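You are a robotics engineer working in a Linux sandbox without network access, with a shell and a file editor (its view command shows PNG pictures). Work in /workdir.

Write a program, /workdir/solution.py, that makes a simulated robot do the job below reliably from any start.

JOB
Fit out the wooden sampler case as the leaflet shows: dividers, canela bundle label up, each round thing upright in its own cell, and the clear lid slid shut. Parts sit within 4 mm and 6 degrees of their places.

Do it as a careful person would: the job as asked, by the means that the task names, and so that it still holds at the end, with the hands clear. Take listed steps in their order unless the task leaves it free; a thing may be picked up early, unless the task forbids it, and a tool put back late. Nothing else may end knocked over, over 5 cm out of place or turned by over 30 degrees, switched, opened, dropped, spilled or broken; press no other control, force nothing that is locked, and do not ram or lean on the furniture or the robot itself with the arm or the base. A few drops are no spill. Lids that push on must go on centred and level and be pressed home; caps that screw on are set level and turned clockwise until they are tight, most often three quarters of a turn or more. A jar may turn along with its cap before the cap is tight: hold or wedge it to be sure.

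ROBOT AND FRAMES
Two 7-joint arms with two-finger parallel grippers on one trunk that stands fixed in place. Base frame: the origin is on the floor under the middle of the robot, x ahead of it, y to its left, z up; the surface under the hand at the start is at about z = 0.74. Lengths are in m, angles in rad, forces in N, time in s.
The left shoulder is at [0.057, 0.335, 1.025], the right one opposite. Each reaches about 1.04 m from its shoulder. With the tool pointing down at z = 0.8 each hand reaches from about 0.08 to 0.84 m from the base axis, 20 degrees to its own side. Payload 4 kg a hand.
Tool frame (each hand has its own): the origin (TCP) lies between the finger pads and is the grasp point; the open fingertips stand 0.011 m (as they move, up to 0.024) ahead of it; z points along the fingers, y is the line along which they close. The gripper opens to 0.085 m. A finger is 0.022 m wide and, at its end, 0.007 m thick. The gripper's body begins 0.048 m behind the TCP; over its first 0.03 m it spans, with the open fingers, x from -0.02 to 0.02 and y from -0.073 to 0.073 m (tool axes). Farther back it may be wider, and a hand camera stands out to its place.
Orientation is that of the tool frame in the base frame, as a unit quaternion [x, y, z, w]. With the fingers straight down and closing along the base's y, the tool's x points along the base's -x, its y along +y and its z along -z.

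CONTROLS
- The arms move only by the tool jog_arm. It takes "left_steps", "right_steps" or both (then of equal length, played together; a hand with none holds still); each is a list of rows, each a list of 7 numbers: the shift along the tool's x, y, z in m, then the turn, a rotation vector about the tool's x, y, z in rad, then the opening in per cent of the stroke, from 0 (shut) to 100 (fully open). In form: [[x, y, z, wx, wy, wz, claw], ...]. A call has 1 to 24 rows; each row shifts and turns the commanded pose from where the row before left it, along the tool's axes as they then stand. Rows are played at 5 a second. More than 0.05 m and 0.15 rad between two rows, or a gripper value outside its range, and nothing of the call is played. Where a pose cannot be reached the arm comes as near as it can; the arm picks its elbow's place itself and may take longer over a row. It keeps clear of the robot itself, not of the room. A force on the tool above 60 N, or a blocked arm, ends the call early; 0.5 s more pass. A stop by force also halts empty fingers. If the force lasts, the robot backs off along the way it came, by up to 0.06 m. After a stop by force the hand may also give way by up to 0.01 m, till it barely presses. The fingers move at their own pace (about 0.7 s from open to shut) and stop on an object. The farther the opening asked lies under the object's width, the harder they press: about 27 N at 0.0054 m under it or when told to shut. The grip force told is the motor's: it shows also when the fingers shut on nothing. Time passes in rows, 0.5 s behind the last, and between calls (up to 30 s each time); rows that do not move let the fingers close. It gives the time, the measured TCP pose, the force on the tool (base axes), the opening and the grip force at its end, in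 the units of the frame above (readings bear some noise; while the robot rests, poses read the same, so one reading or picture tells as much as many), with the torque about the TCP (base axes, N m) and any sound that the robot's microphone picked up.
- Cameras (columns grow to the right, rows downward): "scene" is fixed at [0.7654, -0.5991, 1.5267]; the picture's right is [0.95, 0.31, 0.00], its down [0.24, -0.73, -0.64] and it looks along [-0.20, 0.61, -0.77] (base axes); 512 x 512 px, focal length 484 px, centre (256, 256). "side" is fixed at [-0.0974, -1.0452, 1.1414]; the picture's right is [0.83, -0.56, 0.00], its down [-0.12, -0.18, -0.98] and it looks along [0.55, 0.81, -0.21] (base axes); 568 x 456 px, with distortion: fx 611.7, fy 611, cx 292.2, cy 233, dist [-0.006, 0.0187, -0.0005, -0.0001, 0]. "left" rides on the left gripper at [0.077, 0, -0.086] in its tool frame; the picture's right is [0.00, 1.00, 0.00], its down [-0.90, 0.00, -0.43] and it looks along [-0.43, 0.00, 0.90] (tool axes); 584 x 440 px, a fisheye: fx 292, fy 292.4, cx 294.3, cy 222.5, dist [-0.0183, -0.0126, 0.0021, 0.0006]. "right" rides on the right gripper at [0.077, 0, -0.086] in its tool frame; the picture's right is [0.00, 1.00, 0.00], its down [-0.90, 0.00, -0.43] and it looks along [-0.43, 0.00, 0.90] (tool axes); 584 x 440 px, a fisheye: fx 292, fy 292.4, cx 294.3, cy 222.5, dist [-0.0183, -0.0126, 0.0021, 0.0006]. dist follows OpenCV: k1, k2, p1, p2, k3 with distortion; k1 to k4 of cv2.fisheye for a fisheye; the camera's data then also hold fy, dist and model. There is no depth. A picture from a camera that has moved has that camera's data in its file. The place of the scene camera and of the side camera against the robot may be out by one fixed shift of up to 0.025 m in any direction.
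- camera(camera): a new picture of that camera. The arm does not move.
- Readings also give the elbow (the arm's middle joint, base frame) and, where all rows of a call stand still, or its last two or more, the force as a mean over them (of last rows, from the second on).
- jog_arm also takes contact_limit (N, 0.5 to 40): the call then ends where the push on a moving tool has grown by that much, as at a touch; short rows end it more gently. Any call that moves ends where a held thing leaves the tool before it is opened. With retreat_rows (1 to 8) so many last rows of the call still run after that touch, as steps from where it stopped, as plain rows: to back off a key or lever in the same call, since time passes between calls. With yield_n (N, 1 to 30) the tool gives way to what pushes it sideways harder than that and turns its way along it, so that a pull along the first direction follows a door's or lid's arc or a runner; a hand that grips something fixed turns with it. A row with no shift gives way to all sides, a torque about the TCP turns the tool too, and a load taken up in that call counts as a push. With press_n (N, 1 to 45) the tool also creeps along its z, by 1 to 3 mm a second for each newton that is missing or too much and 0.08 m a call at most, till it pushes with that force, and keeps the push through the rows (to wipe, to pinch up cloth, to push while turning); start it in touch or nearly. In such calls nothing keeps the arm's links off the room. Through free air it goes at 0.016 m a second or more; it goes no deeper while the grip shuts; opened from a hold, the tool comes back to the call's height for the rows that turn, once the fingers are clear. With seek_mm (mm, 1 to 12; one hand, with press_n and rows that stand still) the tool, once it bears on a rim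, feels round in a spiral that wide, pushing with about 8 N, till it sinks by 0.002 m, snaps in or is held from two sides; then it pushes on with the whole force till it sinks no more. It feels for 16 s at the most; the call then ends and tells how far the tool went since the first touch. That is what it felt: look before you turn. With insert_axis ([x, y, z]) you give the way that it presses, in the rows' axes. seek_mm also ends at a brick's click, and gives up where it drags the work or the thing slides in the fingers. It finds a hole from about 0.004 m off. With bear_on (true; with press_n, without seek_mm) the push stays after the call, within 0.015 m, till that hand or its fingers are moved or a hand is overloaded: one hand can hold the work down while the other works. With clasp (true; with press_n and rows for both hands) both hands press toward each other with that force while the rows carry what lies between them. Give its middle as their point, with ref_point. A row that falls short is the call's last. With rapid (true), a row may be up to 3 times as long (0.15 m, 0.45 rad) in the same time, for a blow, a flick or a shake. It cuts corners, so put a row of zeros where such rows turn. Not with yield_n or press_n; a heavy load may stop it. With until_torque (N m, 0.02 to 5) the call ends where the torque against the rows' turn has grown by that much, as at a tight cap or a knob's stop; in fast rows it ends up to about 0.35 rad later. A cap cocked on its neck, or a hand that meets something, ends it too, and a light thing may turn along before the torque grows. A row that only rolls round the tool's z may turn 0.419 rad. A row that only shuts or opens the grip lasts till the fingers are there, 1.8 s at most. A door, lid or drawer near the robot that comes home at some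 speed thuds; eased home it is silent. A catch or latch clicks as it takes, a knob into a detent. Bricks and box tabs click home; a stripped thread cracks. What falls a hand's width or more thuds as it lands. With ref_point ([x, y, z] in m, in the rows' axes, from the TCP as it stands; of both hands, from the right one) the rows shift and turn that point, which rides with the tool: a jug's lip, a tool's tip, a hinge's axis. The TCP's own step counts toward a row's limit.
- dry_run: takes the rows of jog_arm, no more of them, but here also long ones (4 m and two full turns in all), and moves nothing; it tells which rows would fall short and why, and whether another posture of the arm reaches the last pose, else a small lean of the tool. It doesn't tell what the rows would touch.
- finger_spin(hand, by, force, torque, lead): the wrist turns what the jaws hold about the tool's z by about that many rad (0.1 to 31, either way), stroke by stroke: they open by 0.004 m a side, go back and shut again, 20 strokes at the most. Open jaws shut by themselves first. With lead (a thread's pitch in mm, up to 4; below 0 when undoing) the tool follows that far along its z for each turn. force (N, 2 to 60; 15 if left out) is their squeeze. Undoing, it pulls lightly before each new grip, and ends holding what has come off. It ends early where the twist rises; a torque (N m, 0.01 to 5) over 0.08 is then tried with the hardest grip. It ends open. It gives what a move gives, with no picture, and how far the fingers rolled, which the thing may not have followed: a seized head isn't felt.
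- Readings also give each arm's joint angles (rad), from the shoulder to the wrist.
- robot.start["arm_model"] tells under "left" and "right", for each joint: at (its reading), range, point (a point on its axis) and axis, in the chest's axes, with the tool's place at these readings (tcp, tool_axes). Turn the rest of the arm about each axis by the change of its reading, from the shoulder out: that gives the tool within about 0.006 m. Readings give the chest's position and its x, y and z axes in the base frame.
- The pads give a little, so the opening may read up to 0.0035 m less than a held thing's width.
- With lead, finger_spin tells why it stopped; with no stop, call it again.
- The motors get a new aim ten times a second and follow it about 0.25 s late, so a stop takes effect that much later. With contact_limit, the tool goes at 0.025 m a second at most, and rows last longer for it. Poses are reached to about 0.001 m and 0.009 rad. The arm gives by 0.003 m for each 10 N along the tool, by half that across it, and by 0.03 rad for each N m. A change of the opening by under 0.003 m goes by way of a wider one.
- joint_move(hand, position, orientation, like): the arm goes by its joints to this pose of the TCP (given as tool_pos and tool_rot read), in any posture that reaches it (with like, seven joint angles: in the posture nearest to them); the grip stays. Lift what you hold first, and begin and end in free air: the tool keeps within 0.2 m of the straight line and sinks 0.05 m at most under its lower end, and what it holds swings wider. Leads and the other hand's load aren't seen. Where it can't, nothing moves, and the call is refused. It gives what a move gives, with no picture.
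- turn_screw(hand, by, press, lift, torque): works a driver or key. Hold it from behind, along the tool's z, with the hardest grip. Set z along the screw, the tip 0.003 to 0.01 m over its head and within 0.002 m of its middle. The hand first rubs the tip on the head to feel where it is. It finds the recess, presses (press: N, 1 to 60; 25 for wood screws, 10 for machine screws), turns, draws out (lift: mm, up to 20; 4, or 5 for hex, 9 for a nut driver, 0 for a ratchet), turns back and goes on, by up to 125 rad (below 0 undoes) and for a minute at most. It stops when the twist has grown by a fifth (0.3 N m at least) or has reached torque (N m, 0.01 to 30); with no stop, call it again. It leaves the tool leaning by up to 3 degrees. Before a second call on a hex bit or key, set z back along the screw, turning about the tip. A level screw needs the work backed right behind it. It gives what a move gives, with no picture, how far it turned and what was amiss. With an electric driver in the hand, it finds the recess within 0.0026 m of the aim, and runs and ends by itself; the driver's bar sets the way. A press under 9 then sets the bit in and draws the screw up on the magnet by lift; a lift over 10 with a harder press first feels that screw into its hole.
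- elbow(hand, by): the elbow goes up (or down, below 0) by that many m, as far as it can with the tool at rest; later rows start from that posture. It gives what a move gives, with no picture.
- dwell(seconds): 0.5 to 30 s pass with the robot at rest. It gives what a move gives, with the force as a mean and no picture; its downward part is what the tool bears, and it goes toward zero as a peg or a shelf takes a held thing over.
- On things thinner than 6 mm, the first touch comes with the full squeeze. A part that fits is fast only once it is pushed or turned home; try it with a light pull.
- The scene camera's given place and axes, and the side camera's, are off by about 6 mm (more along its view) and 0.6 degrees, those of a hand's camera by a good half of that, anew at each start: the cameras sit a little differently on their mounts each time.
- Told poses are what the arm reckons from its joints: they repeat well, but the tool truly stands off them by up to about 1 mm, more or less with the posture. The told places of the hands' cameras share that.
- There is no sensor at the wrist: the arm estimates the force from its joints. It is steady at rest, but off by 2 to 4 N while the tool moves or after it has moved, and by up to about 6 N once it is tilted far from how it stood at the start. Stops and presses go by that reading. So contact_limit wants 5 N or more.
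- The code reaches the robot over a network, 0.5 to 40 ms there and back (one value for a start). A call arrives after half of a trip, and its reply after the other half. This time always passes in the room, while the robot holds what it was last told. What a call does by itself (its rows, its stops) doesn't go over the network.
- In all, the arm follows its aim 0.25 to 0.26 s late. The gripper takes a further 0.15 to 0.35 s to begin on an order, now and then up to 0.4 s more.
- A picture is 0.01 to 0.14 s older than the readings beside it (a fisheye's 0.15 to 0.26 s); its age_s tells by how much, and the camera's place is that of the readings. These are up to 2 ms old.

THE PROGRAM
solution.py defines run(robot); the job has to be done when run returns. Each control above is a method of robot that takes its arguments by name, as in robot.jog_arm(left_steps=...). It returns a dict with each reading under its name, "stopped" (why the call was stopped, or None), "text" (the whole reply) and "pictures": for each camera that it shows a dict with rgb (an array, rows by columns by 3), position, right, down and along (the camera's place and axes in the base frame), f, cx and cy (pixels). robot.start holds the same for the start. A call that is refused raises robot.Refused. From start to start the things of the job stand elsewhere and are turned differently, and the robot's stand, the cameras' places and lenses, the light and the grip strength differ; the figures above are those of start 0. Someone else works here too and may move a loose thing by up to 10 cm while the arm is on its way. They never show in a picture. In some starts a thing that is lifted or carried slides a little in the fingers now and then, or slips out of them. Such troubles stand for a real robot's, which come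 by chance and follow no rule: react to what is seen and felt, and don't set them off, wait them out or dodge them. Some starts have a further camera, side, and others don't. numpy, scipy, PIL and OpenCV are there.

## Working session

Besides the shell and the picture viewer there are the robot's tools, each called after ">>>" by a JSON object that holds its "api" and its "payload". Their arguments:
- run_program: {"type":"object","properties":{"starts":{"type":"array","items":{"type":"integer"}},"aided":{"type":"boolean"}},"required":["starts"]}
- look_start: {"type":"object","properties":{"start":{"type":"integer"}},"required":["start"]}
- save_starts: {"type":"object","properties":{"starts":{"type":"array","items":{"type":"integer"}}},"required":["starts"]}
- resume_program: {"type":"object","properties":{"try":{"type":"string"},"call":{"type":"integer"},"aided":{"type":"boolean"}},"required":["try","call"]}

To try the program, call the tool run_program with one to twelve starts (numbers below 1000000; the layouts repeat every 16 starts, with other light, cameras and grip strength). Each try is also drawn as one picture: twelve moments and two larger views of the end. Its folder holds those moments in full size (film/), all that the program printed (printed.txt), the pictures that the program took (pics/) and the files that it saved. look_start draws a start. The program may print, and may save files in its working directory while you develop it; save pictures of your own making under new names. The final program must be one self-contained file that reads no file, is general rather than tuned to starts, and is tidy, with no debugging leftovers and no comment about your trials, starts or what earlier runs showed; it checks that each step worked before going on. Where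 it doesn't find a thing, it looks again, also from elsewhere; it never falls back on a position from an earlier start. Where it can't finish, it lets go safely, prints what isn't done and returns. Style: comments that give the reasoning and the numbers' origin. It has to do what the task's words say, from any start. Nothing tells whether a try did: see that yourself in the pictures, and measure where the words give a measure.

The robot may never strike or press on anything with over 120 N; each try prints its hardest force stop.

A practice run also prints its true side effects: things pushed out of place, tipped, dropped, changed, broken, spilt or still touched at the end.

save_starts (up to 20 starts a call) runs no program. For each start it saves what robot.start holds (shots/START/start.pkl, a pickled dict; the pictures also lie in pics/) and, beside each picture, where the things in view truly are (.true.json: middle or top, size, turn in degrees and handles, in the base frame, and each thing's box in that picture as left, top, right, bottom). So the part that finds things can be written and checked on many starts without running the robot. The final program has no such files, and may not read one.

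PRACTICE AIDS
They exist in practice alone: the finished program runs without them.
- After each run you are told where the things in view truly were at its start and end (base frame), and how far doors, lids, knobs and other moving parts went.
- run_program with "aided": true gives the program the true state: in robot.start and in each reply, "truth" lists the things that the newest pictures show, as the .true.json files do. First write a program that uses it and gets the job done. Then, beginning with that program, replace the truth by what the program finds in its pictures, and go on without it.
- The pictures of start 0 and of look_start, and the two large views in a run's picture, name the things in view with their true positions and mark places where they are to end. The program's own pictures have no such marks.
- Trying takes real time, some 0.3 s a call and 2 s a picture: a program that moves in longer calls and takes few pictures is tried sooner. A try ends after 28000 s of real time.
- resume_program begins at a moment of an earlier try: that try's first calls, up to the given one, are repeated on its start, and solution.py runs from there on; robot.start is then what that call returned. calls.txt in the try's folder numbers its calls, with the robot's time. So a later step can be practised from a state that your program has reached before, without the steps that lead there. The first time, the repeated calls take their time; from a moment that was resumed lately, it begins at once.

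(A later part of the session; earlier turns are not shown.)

```bash
cd /workdir && cat src/b_fit.py src/c_arm.py
```

```text
# ---------------------------------------------------------------- fitting shapes to pictures

def freedoms(**spans):
    """Twists in a thing's own frame, one per freedom, each as long as the range to be searched."""
    return np.array([np.eye(6)[('x', 'y', 'z', 'roll', 'pitch', 'yaw').index(name)] * span
                     for name, span in spans.items()])


def fit(views, shape, T, twists, colour, covers=(), outer_only=True):
    """Move a shape within the twists' range until its edges lie on those in the views.

    Returns the pose and the share of its visible edges that the pictures bear out.
    """
    def outlines(reach):
        found = [Outline(v, shape, T, [v.hand, *covers], r, colour) for v, r in zip(views, reach)]
        return [o for o in found if o.count]

    # First by vote over a shrinking grid, which neighbouring edges cannot mislead ...
    scales = np.array([v.focal[0] / np.linalg.norm(apply(T, shape.middle) - v.eye) for v in views])
    extent = np.linalg.norm(twists[:, :3].sum(0)) + shape.radius * np.linalg.norm(twists[:, 3:].sum(0))
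    grid = np.array(list(itertools.product(np.linspace(-1, 1, 9 if len(twists) < 4 else 7), repeat=len(twists))))
    size = 1.0
    while size * extent * scales.max() > 3:
        votes = -0.05 * np.sum(grid ** 2, 1)
        seen = outlines(np.ceil(np.minimum(size * extent * scales, 70)) + 2)
        for o in seen:
            use = np.flatnonzero(o.outer | (not outer_only))
            use = use[::1 + len(use) * len(seen) // 400]
            if len(use):
                shifts = o.rates(T, twists * size)[use]
                blur = max(0.7, np.median(np.linalg.norm(shifts, axis=1)) / 7) / o.PITCH
                response = cv2.GaussianBlur(o.response[use] ** 2, (0, 1), blur) * np.sqrt(blur)
                index = np.clip((grid @ shifts.T - o.offsets[0]) / o.PITCH + 0.5, 0, len(o.offsets) - 1)
                votes += response[np.arange(len(use)), index.astype(int)].sum(1)
        T = T @ nudge(grid[votes.argmax()] @ twists * size)
        size /= 3
    # ... then by least squares, heeding stray edges less and less.
    agree = np.zeros(1)
    for within in (2.5, 1.5, 1.0):
        seen = outlines([5] * len(views))
        if not seen:
            break
        rates = np.concatenate([o.rates(T, twists) for o in seen])
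        offsets, weights = np.concatenate([o.found(within) for o in seen], 1)
        use = np.concatenate([o.outer | (not outer_only) for o in seen])
        if use.sum() < 6:
            break
        step = np.zeros(len(twists))
        for _ in range(4):
            w = use * weights / (1 + ((rates @ step - offsets) / (within / 2)) ** 2)
            step = np.linalg.solve(rates.T @ (rates * w[:, None]) + np.eye(len(twists)), rates.T @ (w * offsets))
        T = T @ nudge(step @ twists)
        agree = (weights * (np.abs(rates @ step - offsets) < 1.2))[use]
    return T, agree.mean()


class Overhead:
    """What the views show of a level plane, as a map over an area (x0, x1, y0, y1)."""

    CELL = 3 * MM

    def __init__(self, views, colour, height, area, known=()):
        self.xs, self.ys = np.arange(area[0], area[1], self.CELL), np.arange(area[2], area[3], self.CELL)
        plane = np.stack(np.broadcast_arrays(self.xs[:, None], self.ys[None], TABLE + height), -1)
        total = weight = np.zeros(plane.shape[:2])
        for view in views:
            pixels = view.project(plane)
            # Steep views count far more: they show tops, not sides.
            w = sample(view.free(known), pixels) * np.clip(unit(view.eye - plane)[..., 2], 0, 1) ** 4
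            total, weight = total + w * sample(view.likeness(colour), pixels), weight + w
        self.seen = np.float32(weight > 0.03)
        self.match = np.float32(total / np.maximum(weight, 0.03)) * self.seen

    def sweep(self, face, yaws, back=np.inf):
        """Best (score, pose) for a patch of the face's outline that matches inside and not around.

        What lies farther back than `back` (along the face's y) is left out of account.
        """
        half = int((face.radius + np.linalg.norm(face.middle[:2]) + 18 * MM) / self.CELL)
        steps = np.arange(-half, half + 1) * self.CELL
        square = np.stack(np.broadcast_arrays(steps[:, None], steps[None], face.middle[2]), -1)
        best = -1, None
        for yaw in yaws:
            turned = square @ pose(turn=yaw * UP)[:3, :3]
            A, b = face.planes[0]
            distance = (turned @ A[:-2].T - b[:-2]).max(-1)
            ring = (np.abs(distance - 10 * MM) < 6 * MM) & (turned[..., 1] < back)
            inside, around = (np.float32(mask / mask.sum()) for mask in (distance < 0, ring))
            sums = [cv2.filter2D(image, -1, kernel, borderType=cv2.BORDER_CONSTANT) for image, kernel in
                    ((self.match, inside), (self.seen, inside), (self.match, around), (self.seen, around))]
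            score = sums[0] / np.maximum(sums[1], 0.7) - sums[2] / np.maximum(sums[3], 0.3)
            i, j = np.unravel_index(score.argmax(), score.shape)
            if score[i, j] > best[0]:
                best = score[i, j], flat(self.xs[i], self.ys[j], yaw)
        return best


class Trace:
    """Finds a convex thing that may lie any way, by breeding poses that the views bear out."""

    # Per round: the size of a change (mm), how many poses go on, and how many changes each one tries.
    ROUNDS = ((8, 200, 12), (6, 200, 12), (5, 150, 16), (4, 120, 16), (3, 100, 20), (2.5, 80, 20),
              (2, 60, 25), (1.5, 40, 30), (1, 24, 30), (0.7, 12, 40), (0.5, 6, 60))

    def __init__(self, views, shape, colour, area, masked, firm):
        """`masked` solids are cut out of the views; `firm` ones can't be entered and account for their own edges."""
        self.views, self.shape, self.area, self.firm = views, shape, area, firm
        self.random = np.random.default_rng(0)
        self.points, self.normals = shape.facets()
        half = np.ptp(shape.skin, axis=0) / 2
        # A turn by these angles moves the thing's far corners as much as a unit shift does.
        self.scales = np.r_[1, 1, 1, 1.5 / np.sqrt(half @ half - half ** 2)]
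        self.clues = []
        for view in views:
            # Mat and wood speak against a pose far more than a label or a glint does.
            own, ground = view.owned(colour), np.maximum(view.likeness(MAT), view.likeness(WOOD))
            near = 0.3 + 0.7 * cv2.dilate(cv2.blur(own, (3, 3)), np.ones((7, 7)))
            for pixel in (p for solid in firm for p in Outline(view, *solid).pixels):
                cv2.circle(near, np.int32(pixel + 0.5).tolist(), 3, 0.3, -1)
            usable = view.free(masked) * (self.outside(view.on_plane(view.pixels, TABLE)).max(-1) < 0)
            self.clues.append(np.dstack([own - (1 - own) * (0.12 + 0.4 * ground), near[..., None] * view.grain[..., 1:]])
                              * usable[..., None])

    def score(self, poses, clues):
        """For each pose, how well its face shows the colour and its edges lie along those seen."""
        edges, first, second = self.shape.edges
        crease, along = np.sum(first * second, 1) < 0.7, unit(np.cross(first, second))
        turned, places = poses[:, :3, :3].transpose(0, 2, 1), poses[:, None, :3, 3]
        faces, lines, directions = self.points @ turned + places, edges @ turned + places, along @ turned
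        total = 0
        for view, clue in zip(self.views, clues):
            eye = (view.eye - places) @ poses[:, :3, :3]
            shown = np.maximum(np.sum(unit(eye - self.points) * self.normals, 2), 0)
            # On average a convex thing shows a quarter of its surface.
            fill = np.sum(shown * sample(clue, view.project(faces))[..., 0], 1) / (len(self.points) / 4)
            a, b = (np.sum((eye - edges) * side, 2) > 0 for side in (first, second))
            weight = (a != b) + 0.6 * (a & b & crease)
            k = np.nonzero(weight)
            pixels = view.project(lines[k])
            x, y = unit(view.project(lines[k] + MM * directions[k]) - pixels).T
            hit = np.sum(sample(clue, pixels)[:, 1:] * np.c_[x * x - y * y, 2 * x * y], 1)
            total += 0.3 * fill + np.bincount(k[0], weight[k] * hit, len(poses)) / np.maximum(weight.sum(1), 1)
        # It can't lie in the table, in a firm solid or off the area; each mm beyond the first costs.
        wrong = [TABLE - faces[..., 2], self.outside(faces.mean(1))]
        wrong += [-shape.distance(apply(inv(T), faces[:, ::3])) for shape, T in self.firm]
        return total / len(self.views) - 0.05 * np.maximum(np.concatenate(wrong, 1).max(1) / MM - 1, 0)

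    def outside(self, points):
        return np.concatenate([self.area[[0, 2]] - points[..., :2], points[..., :2] - self.area[[1, 3]]], -1)

    def offspring(self, poses, size, count):
        """Random changes of each pose about the thing's middle; the first is no change."""
        shape = len(poses), count, 6
        twists = self.random.normal(size=shape) * self.random.random(shape) * self.scales * size
        twists[:, 0] = 0
        steps = stacked(Rotation.from_rotvec(twists[..., 3:].reshape(-1, 3)), self.shape.middle,
                        self.shape.middle + twists[..., :3].reshape(-1, 3))
        return poses[:, None] @ steps.reshape(*shape[:2], 4, 4)

    def breed(self, poses, rounds):
        for size, keep, count in rounds:
            clues = [cv2.GaussianBlur(clue, (0, 0), 0.3 + size / 2) * np.float32([1, 1 + size / 5, 1 + size / 5])
                     for clue in self.clues]
            poses = self.offspring(poses[np.argsort(-self.score(poses, clues))[:keep]], size * MM, count)
            scores = self.score(poses.reshape(-1, 4, 4), clues).reshape(-1, count)
            poses = poses[np.arange(len(poses)), scores.argmax(1)]
        return scores.max(), poses[scores.max(1).argmax()]

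    def anywhere(self):
        """(score, pose) of the best match in the area, lying on the table or on what stands there."""
        seeds = [np.zeros((0, 3))]
        for view, clue in zip(self.views, self.clues):
            pixels = np.argwhere(cv2.blur(clue[..., 0], (3, 3)) > 0.3)[:, ::-1]
            if len(pixels):
                seeds.append(view.on_plane(self.random.choice(pixels, 20000), TABLE + self.random.uniform(0, 0.06, (20000, 1))))
        seeds = np.concatenate(seeds)
        seeds = seeds[self.outside(seeds).max(1) < 0]
        if not len(seeds):
            return 0.0, None
        # A long thing can lie only as steeply as the case is high.
        steepest = min(np.pi / 2, 0.05 / np.ptp(self.shape.skin[:, 0]))
        turns = Rotation.from_euler('ZYX', self.random.uniform(-1, 1, (8000, 3)) * (np.pi, steepest, np.pi))
        return self.breed(stacked(turns, self.shape.middle, self.random.choice(seeds, 8000)), self.ROUNDS)

    def near(self, T):
        """(score, pose) of the best match within about 10 mm of a pose."""
        return self.breed(self.offspring(T[None], 6 * MM, 1000)[0], self.ROUNDS[4:])


# ---------------------------------------------------------------- the hand

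STROKE = 85 * MM
EMPTY = 1.5 * MM                            # the thinnest part reads 4 mm, shut fingers read 0
STEP = np.repeat([1 * MM, 0.5 * DEG], 3)    # the arm follows its aim in steps of this size, in base axes


def fingertip(opening):
    """How far the tips stand ahead of the TCP: they swing on 57.5 mm links, 11 mm open to 24 mm shut."""
    return np.sqrt((57.5 * MM) ** 2 - (37 * MM - (STROKE - opening) / 2) ** 2) - 33 * MM


@functools.lru_cache(None)
def finger_shape(opening_mm):
    """Pads, finger backs and linkage: sizes from the task and from side views of the gripper."""
    inner, tip = opening_mm / 2, fingertip(opening_mm * MM) / MM
    prisms = [box(-31, 31, -40, 40, -100, -66), box(-20, 20, -inner - 8, inner + 8, -70, -58)]
    for s in (-1, 1):
        prisms += [box(-11, 11, s * inner, s * (inner + 7.5), tip - 38, tip),
                   box(-7.5, 7.5, s * inner, s * (inner + 13.5), tip - 38, tip - 6.5),
                   box(-20, 20, s * inner, s * (inner + 16), -70, tip - 38),
                   box(-20, 20, s * (0.6 * inner + 1), s * (inner + 16), -70, tip - 50),
                   box(-15, 15, s * inner, s * max(inner + 32, 50), -95, tip - 44)]
    return Shape(prisms, step=5)


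def fingers(opening):
    return finger_shape(int(round(np.clip(opening, 0, STROKE) / MM)))


# What lies behind the fingers: wrist, wrist joint, plug box, camera and camera bracket.
WRIST = Shape([drum(45, -265, -95, 12), drum(62, -350, -265, 12), box(-64, 0, -25, 25, -125, -82),
               box(0, 103, -24, 24, -135, -76), box(0, 92, -46, 46, -165, -135)], step=25)
# The open pads as the camera sees them; two boxes stand in for their rounded tips.
OPEN_PADS = Shape([box(-half, half, s * 42.75, s * 49.6, -26, tip)
                   for s in (-1, 1) for half, tip in ((11, 7.5), (8, 10.8))], step=1.2,
                  trusted=lambda p: (p[:, 2] > 7.4) | ((np.abs(p[:, 1]) < 43) & (p[:, 2] > -22)))


def hand_pose(position, azimuth, tilt=0.0):
    """Fingers down, the camera on the side `azimuth`; a tilt above 0 leans the tips toward that side."""
    return pose(position, azimuth * UP) @ np.diag([1., -1., -1., 1.]) @ pose(turn=(0, tilt, 0))


def azimuth_of(T):
    """The camera's side once the tool is swung straight down by the shortest way."""
    return np.arctan2(T[1, 0] + T[0, 1], T[0, 0] - T[1, 1])


class Setback(Exception):
    """A step did not go as planned; the job looks again, first for what is lost, and tries anew."""

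    def __init__(self, message, lost=None):
        super().__init__(message)
        if lost:
            lost.lost, lost.fitted = True, False


class Chain:
    """The arm's joints, from the model that the robot gives."""

    def __init__(self, start, side):
        model, chest = start['arm_model'][side], pose(start['chest position'])
        chest[:3, :3] = np.transpose(start['chest axes'])
        self.zero = np.array(model['at'])
        self.low, self.high = np.transpose(model['range'])
        self.points = apply(chest, model['point'])
        self.axes = unit(np.array(model['axis']) @ chest[:3, :3].T)
        self.tool = pose(model['tcp'])
        self.tool[:3, :3] = np.transpose(model['tool_axes'])
        self.tool = chest @ self.tool

    def forward(self, joints):
        T, points, axes = np.eye(4), [], []
        for point, axis, angle in zip(self.points, self.axes, joints - self.zero):
            points.append(apply(T, point))
            axes.append(T[:3, :3] @ axis)
            step = pose(turn=axis * angle)
            step[:3, 3] = point - step[:3, :3] @ point
            T = T @ step
        return T @ self.tool, np.array(points), np.array(axes)

    def solve(self, goal, joints, free=np.ones(7)):
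        """The least change of the joints that reaches the goal, as the robot does it; else None."""
        joints = np.array(joints, float)
        for _ in range(25):
            T, points, axes = self.forward(joints)
            error = np.r_[goal[:3, 3] - T[:3, 3], turn_of(goal @ inv(T))]
            if np.abs(error).max() < 3e-4:
                return joints
            J = np.c_[np.cross(axes, T[:3, 3] - points), axes].T * free
            change = J.T @ np.linalg.solve(J @ J.T + 1e-4 * np.eye(6), error)
            joints += change * min(1, 0.4 / np.abs(change).max())
        return None

    def allows(self, joints, margin=0.08):
        # Near a straight elbow (joint 4) the arm turns clumsy, so that one keeps a wider margin.
        return (joints is not None and joints[3] > 0.3
                and np.all(joints > self.low + margin) and np.all(joints < self.high - margin))

    def upright(self, goal):
        """The posture for a goal with the elbow straight above the line from shoulder to hand."""
        reach = goal[:2, 3] - 0.3 * goal[:2, 2] - self.points[0, :2]
        heading = np.arctan2(reach[1], reach[0])
        guess = [heading, 0.6, 0, 1.3, 0, 1.25, wrap(azimuth_of(goal) - heading)]
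        joints = self.solve(goal, guess, free=np.array([1, 1, 0, 1, 1, 1, 1]))
        return None if joints is None else wrap(joints)


def glide(start, goal, pace=1.0, long_way=False):
    """Poses for rows from start to goal that set off and arrive gently."""
    spin = wrap(azimuth_of(goal) - azimuth_of(start))
    if long_way:
        spin -= 2 * np.pi * np.sign(spin)
    lean = turn_of(pose(turn=-spin * UP) @ goal @ inv(start))
    shift = goal[:3, 3] - start[:3, 3]
    # A row may take 0.05 m and 0.15 rad; the first and last two go at a third and two thirds.
    length = max(np.linalg.norm(shift) / 0.045, np.hypot(spin, np.linalg.norm(lean)) / 0.135) / pace
    count = int(np.ceil(length + min(2, 3 * length))) or 1
    speed = np.minimum(np.minimum(np.arange(1, count + 1), np.arange(count, 0, -1)), 3)
    poses = []
    for u in np.cumsum(speed) / speed.sum():
        T = pose(turn=u * spin * UP) @ pose(turn=u * lean) @ start
        T[:3, 3] = start[:3, 3] + u * shift
        poses.append(T)
    return poses


class Arm:
    """One arm with its hand, its camera and what it holds."""

    def __init__(self, robot, side, room):
        self.robot, self.side, self.room = robot, side, room
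        self.chain = Chain(robot.start, side)
        self.shoulder = self.chain.points[0, :2]
        # Each arm waits beside its shoulder, out of the other's way; the left one has the wall next to it.
        self.berth = hand_pose((0.40, 0.38, 1.05) if side == 'left' else (0.36, -0.56, 1.05), 0)
        self.mount = np.zeros(6)        # how the camera sits off its told place
        self.load = None
        self.width = 0.0                # of the load, between the pads
        self.grasp = np.eye(4)          # the load in the tool frame
        self.bias = np.eye(4)           # how far off its true pose the load appears to the camera
        self.read(robot.start)
        self.aim = self.tool            # the commanded pose, which rows go on from
        self.claw = STROKE

    @property
    def other(self):
        return self.room.arms[self.room.arms.index(self) - 1]

    def read(self, reply):
        def reading(name):
            return np.array(reply[f'{self.side}_{name}'], float)

        quaternion = unit(reading('tool_rot'))
        angle = 2 * np.arccos(np.clip(quaternion[3], -1, 1))
        self.tool = pose(reading('tool_pos'), unit(quaternion[:3]) * angle)
        self.joints, self.force = reading('joint angles'), reading('ft_force')
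        self.opening = float(reading('opening'))
        if self.load:
            self.load.pose = self.tool @ self.grasp

    def play(self, poses, claw=None, rest=0, **options):
        """Send poses as rows, then `rest` still rows. Returns why the arm stopped early, or None."""
        self.claw = self.claw if claw is None else float(np.clip(claw, 0, STROKE))
        poses = list(poses)
        poses += [poses[-1] if poses else self.aim] * rest
        for first in range(0, len(poses), 24):
            rows = []
            for T in poses[first:first + 24]:
                rows.append([*np.round(twist_of(inv(self.aim) @ T), 7).tolist(), 100 * self.claw / STROKE])
                self.aim = T
            reply = self.robot.jog_arm(**{f'{self.side}_steps': rows}, **options)
            self.read(reply)
            stop = reply['stopped']
            if stop:
                self.aim = self.tool
            if self.load and (self.opening < EMPTY or 'left the tool' in (stop or '')):
                part, self.load = self.load, None
                raise Setback(f'the {part.name} has slipped out', lost=part)
            if stop:
                return stop
        return None

    def run(self, poses, claw=None, rest=0, **options):
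        stop = self.play(poses, claw, rest, **options)
        if stop:
            raise Setback(f'the {self.side} arm stopped: {stop}')

    def move(self, goal, claw=None, rest=0, pace=1.0):
        self.run(glide(self.aim, goal, pace), claw, rest)

    def grip(self, claw):
        self.run([], claw, rest=1)

    def look(self):
        """A picture, placed by the arm's own reading, which all moves refer to as well."""
        picture = self.robot.camera(camera=self.side)['pictures'][self.side]
        return View(picture, self.tool, self.mount, fingers(self.opening + 1 * MM))

    def lack(self, goal):
        """Shift and turn, in base axes, from the measured pose to the goal."""
        return np.r_[goal[:3, 3] - self.tool[:3, 3], turn_of(goal @ inv(self.tool))]

    def onward(self, change):
        """The commanded pose, shifted and turned in base axes."""
        T = pose(turn=change[3:]) @ self.aim
        T[:3, 3] = self.aim[:3, 3] + change[:3]
        return T

    def settle(self, goal, pace=0.3):
        """Come as close to a goal as the arm's steps allow, going by the reading."""
        for _ in range(4):
            lack = self.lack(goal)
            lack[np.abs(lack) < 0.62 * STEP] = 0
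            if not lack.any():
                break
            self.move(self.onward(lack), rest=2, pace=pace)

    def rise(self, height, pace=0.3, rest=0):
        self.move(lifted(self.aim, height), rest=rest, pace=pace)

    def press(self, shift, limit=7, pace=0.1):
        """Shift slowly and end at a touch of so many N. Returns how far (m) the tool stayed short."""
        end = self.tool[:3, 3] + shift
        stop = self.play(glide(self.aim, pose(shift) @ self.aim, pace), rest=1, contact_limit=limit)
        return max((end - self.tool[:3, 3]) @ unit(shift), 0.1 * MM) if stop else 0.0

    def descend(self, goal, limit=7, pace=0.1):
        """Press straight down to the goal's height."""
        return self.press(self.lack(goal)[2] * UP, limit, pace)

    def strain(self, T):
        """What a pose asks of the arm: near 0 if easy, infinite if it can't be taken."""
        # The wrist joint is 0.31 m behind the TCP; upper arm and forearm together span 0.735 m.
        wrist = T[:3, 3] - 0.31 * T[:3, 2] - self.chain.points[1]
        reach = np.linalg.norm(wrist)
        twist = abs(wrap(azimuth_of(T) - np.arctan2(wrist[1], wrist[0])))
        if not 0.26 < reach < 0.722 or twist > 150 * DEG:
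            return np.inf
        return 20 * max(0, reach - 0.66) + 0.5 * reach + 0.05 * twist ** 2

    def posture(self, T):
        """The joints for a pose, if they leave a good margin; `strain` alone can't judge a steep tilt."""
        joints = self.chain.upright(T)
        return joints if self.chain.allows(joints, margin=0.15) else None

    def points(self, T, opening):
        """Points on the hand and its load when the tool stands at T."""
        parts = [fingers(opening).skin, WRIST.skin]
        if self.load:
            parts.append(apply(self.grasp, self.load.shape.skin))
        return apply(T, np.concatenate(parts))

    def links(self, joints):
        """Points along forearm and wrist, for keeping the arms apart."""
        T, points, _ = self.chain.forward(joints)
        return np.r_[np.linspace(points[3], points[5], 6), np.linspace(points[5], T[:3, 3], 6),
                     [apply(T, (0.06, 0, -0.11))]]

    def passable(self, poses, opening):
        """Whether the joints can follow the poses and nothing stands in the way."""
        others, joints = self.other.links(self.other.joints), self.joints
        # The elbow is about 0.07 m thick, and the left one works close to the room's wall.
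        elbow_limit = max(self.room.area[3] - 0.085, self.links(joints)[0, 1] + 0.005)
        # An end that is close to something must not bar the way to or from it.
        ends = [self.room.clearance(self.points(T, opening), self.load) for T in [self.aim, *poses[-1:]]]
        margin = min(8 * MM, min(ends[0], max(ends[-1], 2 * MM)) - 1.5 * MM)
        for T in poses:
            joints = self.chain.solve(T, joints)
            if not self.chain.allows(joints, margin=0.02):
                return False
            links = self.links(joints)
            if np.linalg.norm(links[:, None] - others, axis=2).min() < 0.16 or links[0, 1] > elbow_limit:
                return False
            if self.room.clearance(self.points(T, opening), self.load) < margin:
                return False
        return True

    def above(self, T, height):
        """T, raised until all of hand and load are at least so high over the table."""
        lowest = self.points(T, 0)[:, 2].min()
        return lifted(T, max(0, TABLE + height - lowest))

    def travel(self, goal, claw=None, height=0.075):
        """Go over the top of things to a goal in free air. The case, the tallest, is 56 mm high."""
        opening = max(self.opening, self.claw if claw is None else claw)
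        for attempt in range(2):
            start, end = self.above(self.aim, height), self.above(goal, height)
            hubs = [end[:3, 3], start[:3, 3], (0.48, 0.5 * self.shoulder[1], max(start[2, 3], end[2, 3]))]
            routes = [[start, end]]
            # Else turn the hand in one place, where there is room for the camera to swing.
            for hub, (a, b) in itertools.product(hubs, [(start.copy(), end.copy())]):
                a, b = a.copy(), b.copy()
                a[:3, 3] = b[:3, 3] = hub
                routes.append([start, a, b, end])
            for route, long_way in itertools.product(routes, (False, True)):
                poses = []
                for a, b in zip([self.aim] + route, route + [goal]):
                    if not np.allclose(a, b, atol=1e-4):
                        turns = abs(wrap(azimuth_of(a) - azimuth_of(b))) > 0.05
                        poses += glide(a, b, long_way=long_way and turns)
                if self.passable(poses, opening):
                    self.run(poses, claw, rest=2)
                    if np.any(np.abs(self.lack(goal)) > 8 * STEP):
                        self.aim = self.tool
                        raise Setback(f'the {self.side} arm fell short')
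                    # After a stop the commanded pose is known only to a step; readings in free air mend that.
                    self.aim = self.onward(-0.3 * self.lack(self.aim))
                    return
            if attempt or not self.straighten():
                raise Setback(f'no free way for the {self.side} arm')

    def straighten(self):
        """Put the elbow back on top: rows let it drift, and the joints' ranges then run out."""
        self.move(self.above(self.aim, 0.09))
        joints = self.chain.upright(self.aim)
        if not self.chain.allows(joints) or np.abs(joints - self.joints).max() < 0.15:
            return False
        turn = turn_of(self.aim)
        angle = np.linalg.norm(turn)
        reply = self.robot.joint_move(
            hand=self.side, position=self.aim[:3, 3].tolist(), like=joints.tolist(),
            orientation=[*(unit(turn) * np.sin(angle / 2)).tolist(), float(np.cos(angle / 2))])
        self.read(reply)
        return True
```

```bash
cd /workdir && cat src/d_things.py
```

```text
# ---------------------------------------------------------------- the kit
# Sizes (mm) were measured on the parts. The case's frame is that of the leaflet's view from above:
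# x to the right, y to the back, z up from the table. The lid comes in over the low front wall.

REACHABLE = (0.15, 1.25, -0.75, 0.8)        # x0, x1, y0, y1: more than the arms can reach
FLOOR, RIB_TOP, LEDGE, RIM = 6 * MM, 27 * MM, 46 * MM, 56 * MM
LID_TRAVEL = 146 * MM                       # from the nose on the ledge, 8 mm short of the lips, to shut


def case_shape():
    prisms = [box(-102, 102, -84, 84, 0, 6), box(-102, 102, 75, 84, 0, 56), box(-102, 102, -84, -75, 0, 46)]
    for s in (-1, 1):       # side wall up to the ledge, the groove's outer cheek, the lip over the groove
        prisms += [box(s * 93, s * 102, -84, 84, 0, 46), box(s * 97.5, s * 102, -84, 84, 0, 56),
                   box(s * 93, s * 102, -63, 84, 50, 56)]
    # Of its inner edges only those of the rim stand out; the groove's and the floor's lie in shade.
    return Shape(prisms, bevel=0.3, trusted=lambda p: (np.abs(p[:, :2]) > (101, 83)).any(1) | (p[:, 2] > 55)
                 | ((p[:, 2] > 45) & (p[:, 1] < -74)))


CASE = case_shape()


def calibrate(groups, arms):
    """Find how each hand camera really sits, from the open pads and from the case.

    The pads tie the camera to the tool, the case's level rim of known size fixes its lean.
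    `groups` are [views, pose]: views between which the case did not move. Returns the misfit.
    """
    def settle(x):
        for arm, mount in zip(arms, x[:12].reshape(2, 6)):
            arm.mount[:] = mount
        return [T @ flat(*step, z=0) for (_, T), step in zip(groups, x[12:].reshape(-1, 3))]

    def misfits(x):
        poses = settle(x)
        # The task puts the cameras about 3.5 mm and 0.35 degrees off.
        return np.concatenate([(o.shift(o.view.tool if k is None else poses[k]) - offset) * weight
                               for o, k, offset, weight in edges] + [x[:12] / np.tile(np.repeat([3 * MM, 0.3 * DEG], 3), 2)])

    x = np.r_[arms[0].mount, arms[1].mount, np.zeros(3 * len(groups))]
    for within in (1.5, 1.0) if x.any() else (10, 6, 4, 2.5, 1.5, 1.0):
        edges = []
        for k, T in enumerate(settle(x)):
            for view in groups[k][0]:
                for o, key in ((Outline(view, CASE, T, [view.hand], 2 * within + 2, WOOD), k),
                               (Outline(view, OPEN_PADS, view.tool, (), 2 * within + 2, BLACK), None)):
                    if o.count:
                        offset, weight = o.found(within)
                        edges.append((o, key, offset, weight * o.outer))
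        solution = least_squares(misfits, x, loss='cauchy', f_scale=within / 2, x_scale=MM, max_nfev=6)
        x = solution.x
    for group, T in zip(groups, settle(x)):
        group[1] = T
    return solution.cost / sum(weight.sum() for *_, weight in edges)


class Hold:
    """How a part is held (mm): its width between the pads, how far the tips reach below its top,
    how far its middle lies toward the camera, and how far off its place it is let go."""

    def __init__(self, width, depth, ahead=0, release=(0, 0, 0)):
        self.width, self.depth, self.ahead = width * MM, depth * MM, ahead * MM
        self.release = pose(np.array(release) * MM)


class Sign:
    """Points on a part (mm) with their normals that tell which way up it lies: the pictures show
    edges there, or else a colour that isn't the part's, to a degree above `least`. Where the
    repeating `pattern` is -1, a point should look plain."""

    def __init__(self, points, normals, edges, least, pattern=1):
        self.points, self.normals, self.edges, self.least = np.array(points) * MM, np.array(normals), edges, least
        self.pattern = np.resize(pattern, len(points))

    def evidence(self, views, T, colour, covers):
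        """Above 0 if the sign is seen where a part at T has it, below 0 if it's missing, 0 if hidden."""
        points, normals = apply(T, self.points), self.normals @ T[:3, :3].T
        total = weight = 0
        for view in views:
            pixels, sight = view.project(points), unit(view.eye - points)
            w = (np.clip(np.sum(sight * normals, 1) - 0.2, 0, 1) ** 2 * view.holds(pixels)
                 * ~hidden(view.eye, points + 3 * MM * sight, [view.hand, *covers], 0))
            image = view.grain[..., 0] if self.edges else 1 - view.owned(colour)
            total, weight = total + np.mean(w * (self.pattern * sample(image, pixels) - self.least)), weight + w.mean()
        return total / (weight + 0.03)


def rings(radii, z):
    return [(*point, z) for radius in radii for point in drum(radius, 0, 0, 16)[0]]


class Thing:
    """Something in the room: `face` is the level patch it is searched by, `look` the edges it is
    fitted by while it stands, `body` the prism it is traced and pinched by once it has fallen."""

    def __init__(self, name, shape, colour=None, face=None, look=None, place=None, period=np.pi,
                 hold=None, body=None, sign=None):
        self.name, self.shape, self.colour, self.hold, self.sign = name, shape, colour, hold, sign
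        self.face = face and Shape([face])
        self.look = look or shape
        self.body = body and Shape([body], step=8, least=1 + bool(period), limbs=True)
        self.place = place and pose((place[0] * MM, place[1] * MM, place[2] * MM), place[3] * DEG * UP)
        self.period = period        # the turn after which it looks the same; 0 for round things
        self.pose = None
        self.lost = False           # if so, its pose only tells where to begin looking
        self.fitted = False         # it has been seen in its place in the case

    @property
    def height(self):
        return self.shape.skin[:, 2].max()

    @property
    def centre(self):
        return apply(self.pose, (self.body or self.shape).middle)

    @property
    def upright(self):
        return self.pose[2, 2] > np.cos(1 * DEG)

    def turns(self):
        """The turns about its own axis that change nothing."""
        return [pose(turn=a * UP) for a in np.arange(0, 6.28, self.period or 7.5 * DEG)]

    def grips(self, tilt):
        """The tool in the thing's frame; a tilted pad's lower corner keeps to the hold's depth."""
        tips = (-self.hold.ahead, 0, self.height - self.hold.depth + 11 * MM * abs(np.sin(tilt)))
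        grip = hand_pose(tips, 0, tilt) @ pose((0, 0, -fingertip(self.hold.width)))
        return [grip, pose(turn=np.pi * UP) @ grip] if self.period > np.pi else [grip]

    def slack(self, shift, turn):
        """The freedoms of a thing that stands on a level surface."""
        return freedoms(x=shift, y=shift, yaw=turn) if self.period else freedoms(x=shift, y=shift)


def divider(name, length, place, notches=(), ahead=0, drop=0):
    """`notches` are the middles (x, z) of its half laps, which are 6 mm wide and 12 mm deep."""
    board = box(-length / 2, length / 2, -2, 2, 0, 24)
    points = [(x + a, y, z + b) for x, z in notches for a in (-2, 0, 2) for b in (-3, 0, 3) for y in (-2, 2)]
    sign = Sign(points, [(0, y / 2, 0) for _, y, _ in points], edges=True, least=0.5) if notches else None
    # The holder leaves the top 15 mm free for the fingers.
    return Thing(name, Shape([board], bevel=0.3, step=3, least=6), ((0.51, -0.29, -0.45), (0.06, 0.06, 0.5), 0.5),
                 place=place, hold=Hold(4, 13.5, ahead, (0, 0, drop)), body=board, sign=sign)


def pot(name, diameter, height, tint, cell, spread=(0.13, 0.13, 0.45), gloss=0.55, hollow=False):
    prism, depth = drum(diameter / 2, 0, height), 15
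    rim = Shape([prism], bevel=0.8, step=2.5, trusted=lambda points: points[:, 2] > 1)
    # The burner has a hollow top; tins and tubs have a bottom of bare metal or card.
    sign = Sign(rings((11, 13), height), UP, True, 0.24) if hollow else Sign(rings((8, 14), 0), -UP, False, 0.45)
    # The cells leave no room for the fingers: the tips stop 1.5 mm above the dividers (30 mm),
    # and the pot slides down the rest of the way between the pads.
    return Thing(name, Shape([prism], step=6), (tint, spread, gloss), prism, rim, (*cell, 6, 0), period=0,
                 hold=Hold(diameter, depth, release=(0, 0, 31.5 + depth - height - 6)),
                 body=drum(diameter / 2 - 0.3, 0, height, 24), sign=sign)


class Room:
    """What is known of the table and the things on it."""

    def __init__(self):
        self.arms = []
        self.area = np.array(REACHABLE)     # narrowed to the mat once that is seen
        self.walls = Thing('walls', None)
        self.case = Thing('case', CASE, WOOD, box(-102, 102, -84, 84, 0, 50), period=2 * np.pi)
        # The leaflet leans away on a stand; a wedge holds both.
        wedge = Shape([([(-3, 0), (196, 0), (196, 270)], -213, 213)], step=20, axes=np.roll(np.eye(3), 1, 1))
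        self.leaflet = Thing('leaflet', wedge, face=box(-210, 210, 0, 50, 0, 1))
        block = box(-40, 40, -70, 70, 0, 17)
        # Its four slots are 36 mm apart and 9 mm deep.
        comb = Shape([box(-40, 40, -70, 70, 0, 8)] + [box(-40, 40, max(y - 15, -70), min(y + 15, 70), 0, 17)
                                                      for y in range(-72, 73, 36)])
        self.holder = Thing('divider holder', comb, ((0.48, -0.02, -0.8), (0.12, 0.12, 0.45), 0), block)
        bar = box(-87.5, 87.5, -14.5, 14.5, 0, 34)
        # The wrap is folded to a ridge across each end.
        wrapped = Shape([([(-87.5, 17), (-85, 0), (85, 0), (87.5, 17), (85, 34), (-85, 34)], -14.5, 14.5)],
                        bevel=3, axes=np.array([(1., 0, 0), (0, 0, 1), (0, -1, 0)]), limbs=True)
        # Opposite the label, two bare bars show through the wrap, which is pale between them.
        stripes = Sign([(x, y, 0) for x in range(-70, 71, 10) for y in (-10.5, -4, 4, 10.5)], -UP, False, 0.07, (1, -1, -1, 1))
        self.bundle = Thing('canela bundle', Shape([bar]), ((0.29, 0.09, 0), (0.09, 0.07, 0.35), 0), bar, wrapped,
                            place=(0, 58, 6, 0), hold=Hold(29, 21, release=(0, -15, 0.5)), body=bar, sign=stripes)
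        # In the order of the leaflet, which is also that of their slots in the holder.
        self.dividers = [divider('plain long divider', 185, (0, 37.2, 6, 0), drop=24.5),
                         divider('slotted long divider', 185, (0, -20.4, 6, 0), [(-31.6, 18), (31.6, 18)]),
                         divider('left short divider', 109, (-31.6, -20, 6, 90), [(0, 6)], ahead=18),
                         divider('right short divider', 109, (31.6, -20, 6, 90), [(0, 6)], ahead=18)]
        self.pots = [pot('copal tin', 38, 33, (-0.54, 0.34, 0.1), (-63.3, 8.5)),
                     pot('mirra tin', 38, 33, (0.38, -1.05, 0.1), (0, 8.5), spread=(0.11, 0.25, 0.45), gloss=0.65),
                     pot('rosa tin', 38, 33, (0.85, 0.42, -0.25), (63.3, 8.5), spread=(0.13, 0.09, 0.45)),
                     pot('champa tub', 36, 37, (-0.22, -0.17, 0.3), (-63.3, -48.5), spread=(0.08, 0.08, 0.35), gloss=0.1),
                     pot('clay burner', 40, 30, (0.8, -0.28, -0.55), (0, -48.5), spread=(0.09, 0.09, 0.6), gloss=0.1, hollow=True),
                     pot('pino tub', 36, 37, (0.68, 0.75, -0.4), (63.3, -48.5), gloss=0.15)]
        # The clear plate barely shows, so the lid is followed by its handle, which is its origin.
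        handle = box(-35, 35, -7.5, 7.5, 2.5, 18.5)
        self.lid = Thing('lid', Shape([handle, box(-96, 96, -7.5, 150.5, 0, 2.5)]), ((0.52, -0.14, -0.3), (0.13, 0.13, 0.55), 0),
                         handle, Shape([handle], bevel=2, step=2), place=(0, -75.5, 46, 0), period=2 * np.pi,
                         hold=Hold(15, 14), body=handle)
        self.holder.pose = flat(0, 0)       # out of the way, until it is found and takes the dividers along
        for k, part in enumerate(self.dividers):
            part.pose = self.holder.pose @ pose((0, (54 - 36 * k) * MM, 8 * MM))
        self.parts = [self.bundle, *self.dividers, *self.pots, self.lid]
        self.things = [self.walls, self.leaflet, self.case, self.holder, *self.parts]

    def solids(self, *skip):
        return [(t.shape, t.pose) for t in self.things if t.pose is not None and not t.lost and t not in skip]

    def clearance(self, points, *skip):
        """The least distance from the points to any known thing, up to 30 mm."""
        least = 30 * MM
        for shape, T in self.solids(*skip):
            local = apply(inv(T), points)
            near = local[np.linalg.norm(local - shape.middle, axis=1) < shape.radius + least]
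            if len(near):
                least = min(least, shape.distance(near).min())
        return least

    def map_table(self, views):
        """The green mat covers the table, and the room's walls rise at its left and far edges."""
        mat = Overhead(views, MAT, 0, REACHABLE)
        green = mat.match > 0.35
        rows, columns = (np.flatnonzero(count > 0.3 * count.max()) for count in (green.sum(1), green.sum(0)))
        self.area = np.r_[mat.xs[rows[[0, -1]]], mat.ys[columns[[0, -1]]]]
        far, left = self.area[[1, 3]] / MM
        self.walls.shape = Shape([box(0, 1500, left, 1200, 0, 900), box(far, 1500, -1200, 1200, 0, 900)], step=500)
        self.walls.pose = flat(0, 0)

    def find_leaflet(self, views):
        """White paper may be overexposed, so it is known by the mat that it hides behind its bottom edge."""
        plane = Overhead(views, MAT, 0, self.area, [(self.case.shape, self.case.pose)])
        plane.match = plane.seen - plane.match
        # It faces the robot, to be read.
        return plane.sweep(self.leaflet.face, np.arange(-111, -68, 1.5) * DEG, back=20 * MM)[1]

    def refit(self, thing, views, T, twists):
        """(pose, agreement) of a thing near T, whose edges other things may hide."""
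        look, colour, skip = thing.look, thing.colour, ()
        if thing is self.holder:
            # Its dark sides are hard to make out, so it is fitted as one with the dividers in it.
            skip, colour = [part for part in self.inside(thing) if part in self.dividers and not part.lost], None
            boards = [apply(inv(thing.pose) @ part.pose, part.shape.skin) / MM for part in skip]
            look = Shape([box(-40, 40, -70, 70, 0, 17), *(box(*np.c_[b.min(0), b.max(0)].ravel()) for b in boards)])
        return fit(views, look, T, twists, colour, self.solids(thing, self.walls, self.lid, *skip), thing in self.parts)

    def find(self, thing, views, sure=False):
        """Search the table for a thing that stands on it. Returns its pose or None.

        Close views can be `sure`: they show a fallen pot's outline to differ from a standing one's.
        """
        carried = self.inside(thing)
        plane = Overhead(views, thing.colour, thing.face.skin[:, 2].max(), self.area + (-0.02, 0, -0.02, 0),
                         self.solids(thing, self.walls, *carried))
        score, T = plane.sweep(thing.face, np.arange(0, 180, 6) * DEG if thing.period else [0])
        if score < 0.25:
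            return None
        if thing is self.holder:
            # The dividers hide its ends, which puts the search up to half a slot off; they also tell the ends apart.
            T, agree = max((self.refit(thing, views, T @ turn @ pose((0, y * MM, 0)), thing.slack(10 * MM, 7 * DEG))
                            for turn in thing.turns() for y in (0, -15, 15)), key=lambda found: found[1])
            return T if agree > 0.55 else None
        if thing.pose is not None:
            T = nearest(T, thing.pose, thing.period and np.pi)
        T, agree = fit(views, thing.look, T, thing.slack(15 * MM, 7 * DEG), thing.colour,
                       self.solids(thing, self.walls, self.lid, *carried))
        return T if agree > (0.65 if sure else 0.3) else None

    def trace(self, part, views, reach):
        """The pose of a fallen part within reach of where it was last, or None if it isn't seen."""
        # All but the pots are pale brown, as are the floor and the bare table, so only pots are
        # looked for beside the mat; they are also the ones that roll.
        area = self.area + ((0, 0, 0, 0) if part.period else (-0.04, 0.04, -0.2, 0.04))
        area = np.clip(part.centre[[0, 0, 1, 1]] + reach * np.array([-1, 1, -1, 1]), area[[0, 0, 2, 2]], area[[1, 1, 3, 3]])
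        alike = [(t.body, t.pose) for t in self.parts if part.period and t.period and t is not part and not t.lost]
        firm = [(t.shape, t.pose) for t in (self.case, self.holder)]
        score, T = Trace(views, part.body, part.colour, area, alike, firm).anywhere()
        # Where there is none, the best match scores up to 0.5 for a board and 0.3 for a pot.
        note('trace', part, part.pose if T is None else T, score)
        return T if score > (0.55 if part.period else 0.35) else None

    def right_way_up(self, part, views, T):
        """Of the poses in which the part fills the same space as at T, the one that its sign bears out."""
        def merit(T):
            # Where the sign can't be seen, upright is the likeliest; a short divider fits its place no other way.
            prior = 1 if part in self.dividers[2:] and self.in_place(part, 8 * MM, T) else 0.01 * T[2, 2]
            return prior + (part.sign.evidence(views, T, part.colour, self.solids(part, self.walls, self.lid)) if part.sign else 0)

        middle = pose(part.body.middle)
        rolls = np.arange(0, 360, 90 if part in (self.bundle, self.lid) else 180) * DEG
        return max((T @ middle @ pose(turn=(roll, 0, 0)) @ inv(middle) for roll in rolls), key=merit)

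    def rested(self, part, T):
        """T, set level if it is within 9 degrees and 4 mm of lying flat on the mat or in the case."""
        axes = np.r_[T[:3, :3].T, -T[:3, :3].T]
        upward = axes[axes[:, 2].argmax()] if part.period or abs(T[2, 2]) > 0.7 else unit(UP - T[2, 2] * T[:3, 2])
        middle = pose(apply(T, part.body.middle))
        level = middle @ pose(turn=np.cross(upward, UP)) @ inv(middle) @ T
        foot = apply(level, part.shape.skin)[:, 2].min() - TABLE
        x, y = np.abs(apply(inv(self.case.pose), middle[:3, 3])[:2])
        ground = 0 if x > 102 * MM or y > 84 * MM else FLOOR
        return lifted(level, ground - foot) if upward[2] > np.cos(9 * DEG) and abs(foot - ground) < 4 * MM else T

    def misplacement(self, part, T=None):
        """The part's place as seen from where it is (or from T): a twist in its own frame."""
        T = part.pose if T is None else T
        return twist_of(inv(T) @ nearest(self.case.pose @ part.place, T, part.period))

    def in_place(self, part, shift=3 * MM, T=None):
        """The task allows 4 mm and 6 degrees; the rest is left for the error of the pictures."""
        off = self.misplacement(part, T)
        return np.linalg.norm(off[:3]) < shift and np.linalg.norm(off[3:]) < 4 * DEG

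    def follow(self, thing, views, shift=8 * MM, turn=4 * DEG):
        """(pose, agreement) of a thing that stands about where it is thought to."""
        slack, T = thing.slack(shift, turn), thing.pose
        if thing in self.dividers and self.in_place(thing, 8 * MM) or thing is self.lid and self.in_grooves():
            # It has next to no play lengthwise there, and its ends hardly show against the wood.
            slack, T = slack[1:], T @ pose((self.misplacement(thing)[0], 0, 0))
        return self.refit(thing, views, T, slack)

    def in_grooves(self):
        """Whether the lid lies on the ledge with its nose under the lips."""
        x, y, z, *turn = self.misplacement(self.lid)
        return abs(x) < 6 * MM and y < LID_TRAVEL - 8 * MM and -4 * MM < z < 12 * MM and np.linalg.norm(turn) < 10 * DEG

    def inside(self, thing):
        """The parts that stand in the case or in the holder."""
        if thing.pose is None or thing not in (self.case, self.holder):
            return []
        bounds = thing.shape.skin.max(0)[:2]
        return [p for p in self.parts if p.pose is not None and all(p is not arm.load for arm in self.arms)
                and np.all(np.abs(apply(inv(thing.pose), p.pose[:3, 3])[:2]) < bounds)]

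    def put(self, thing, T):
        """Note a thing's pose; what stands in it goes along."""
        for part in self.inside(thing):
            part.pose = T @ inv(thing.pose) @ part.pose
        thing.pose = T

    def plate_contrast(self, views, T):
        """How much greyer the mat is just inside than just outside the rim of a lid plate at T."""
        along = np.linspace(0.1, 0.9, 30)[:, None]
        corners = np.array([(-96, -7.5, 2), (-96, 150.5, 2), (96, 150.5, 2), (96, -7.5, 2)]) * MM
        steps = []
        for view, (a, b) in itertools.product(views, zip(corners, corners[1:])):
            inward = unit(np.cross(b - a, UP))
            pixels = view.project(apply(T, np.array([a + along * (b - a) + k * MM * inward for k in (3, 5, -3, -5)])))
            tint = sample(view.tint, pixels) @ np.float32([0.7, 0.5, 0.3])
            clear = sample(view.free(self.solids(self.lid, self.walls)), pixels).min(0) > 0.9
            steps += list((tint[:2].mean(0) - tint[2:].mean(0))[clear])
        return np.mean(np.clip(steps, -0.1, 0.1)) if len(steps) > 20 else 0.0

    def face_lid(self, views, T, yaw):
        """The handle looks the same from both sides; the plate decides, or else the likelier yaw."""
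        return max((T @ pose(turn=a * UP) for a in (0, np.pi)),
                   key=lambda T: self.plate_contrast(views, T) + (0 if yaw is None else 0.01 * np.cos(yaw_of(T) - yaw)))


def nearest(T, other, period):
    """T, turned about its own axis by whole periods (freely if 0) to come closest to the other."""
    turn = yaw_of(inv(T) @ other)
    return T @ pose(turn=(turn - wrap(turn, period) if period else turn) * UP)
```

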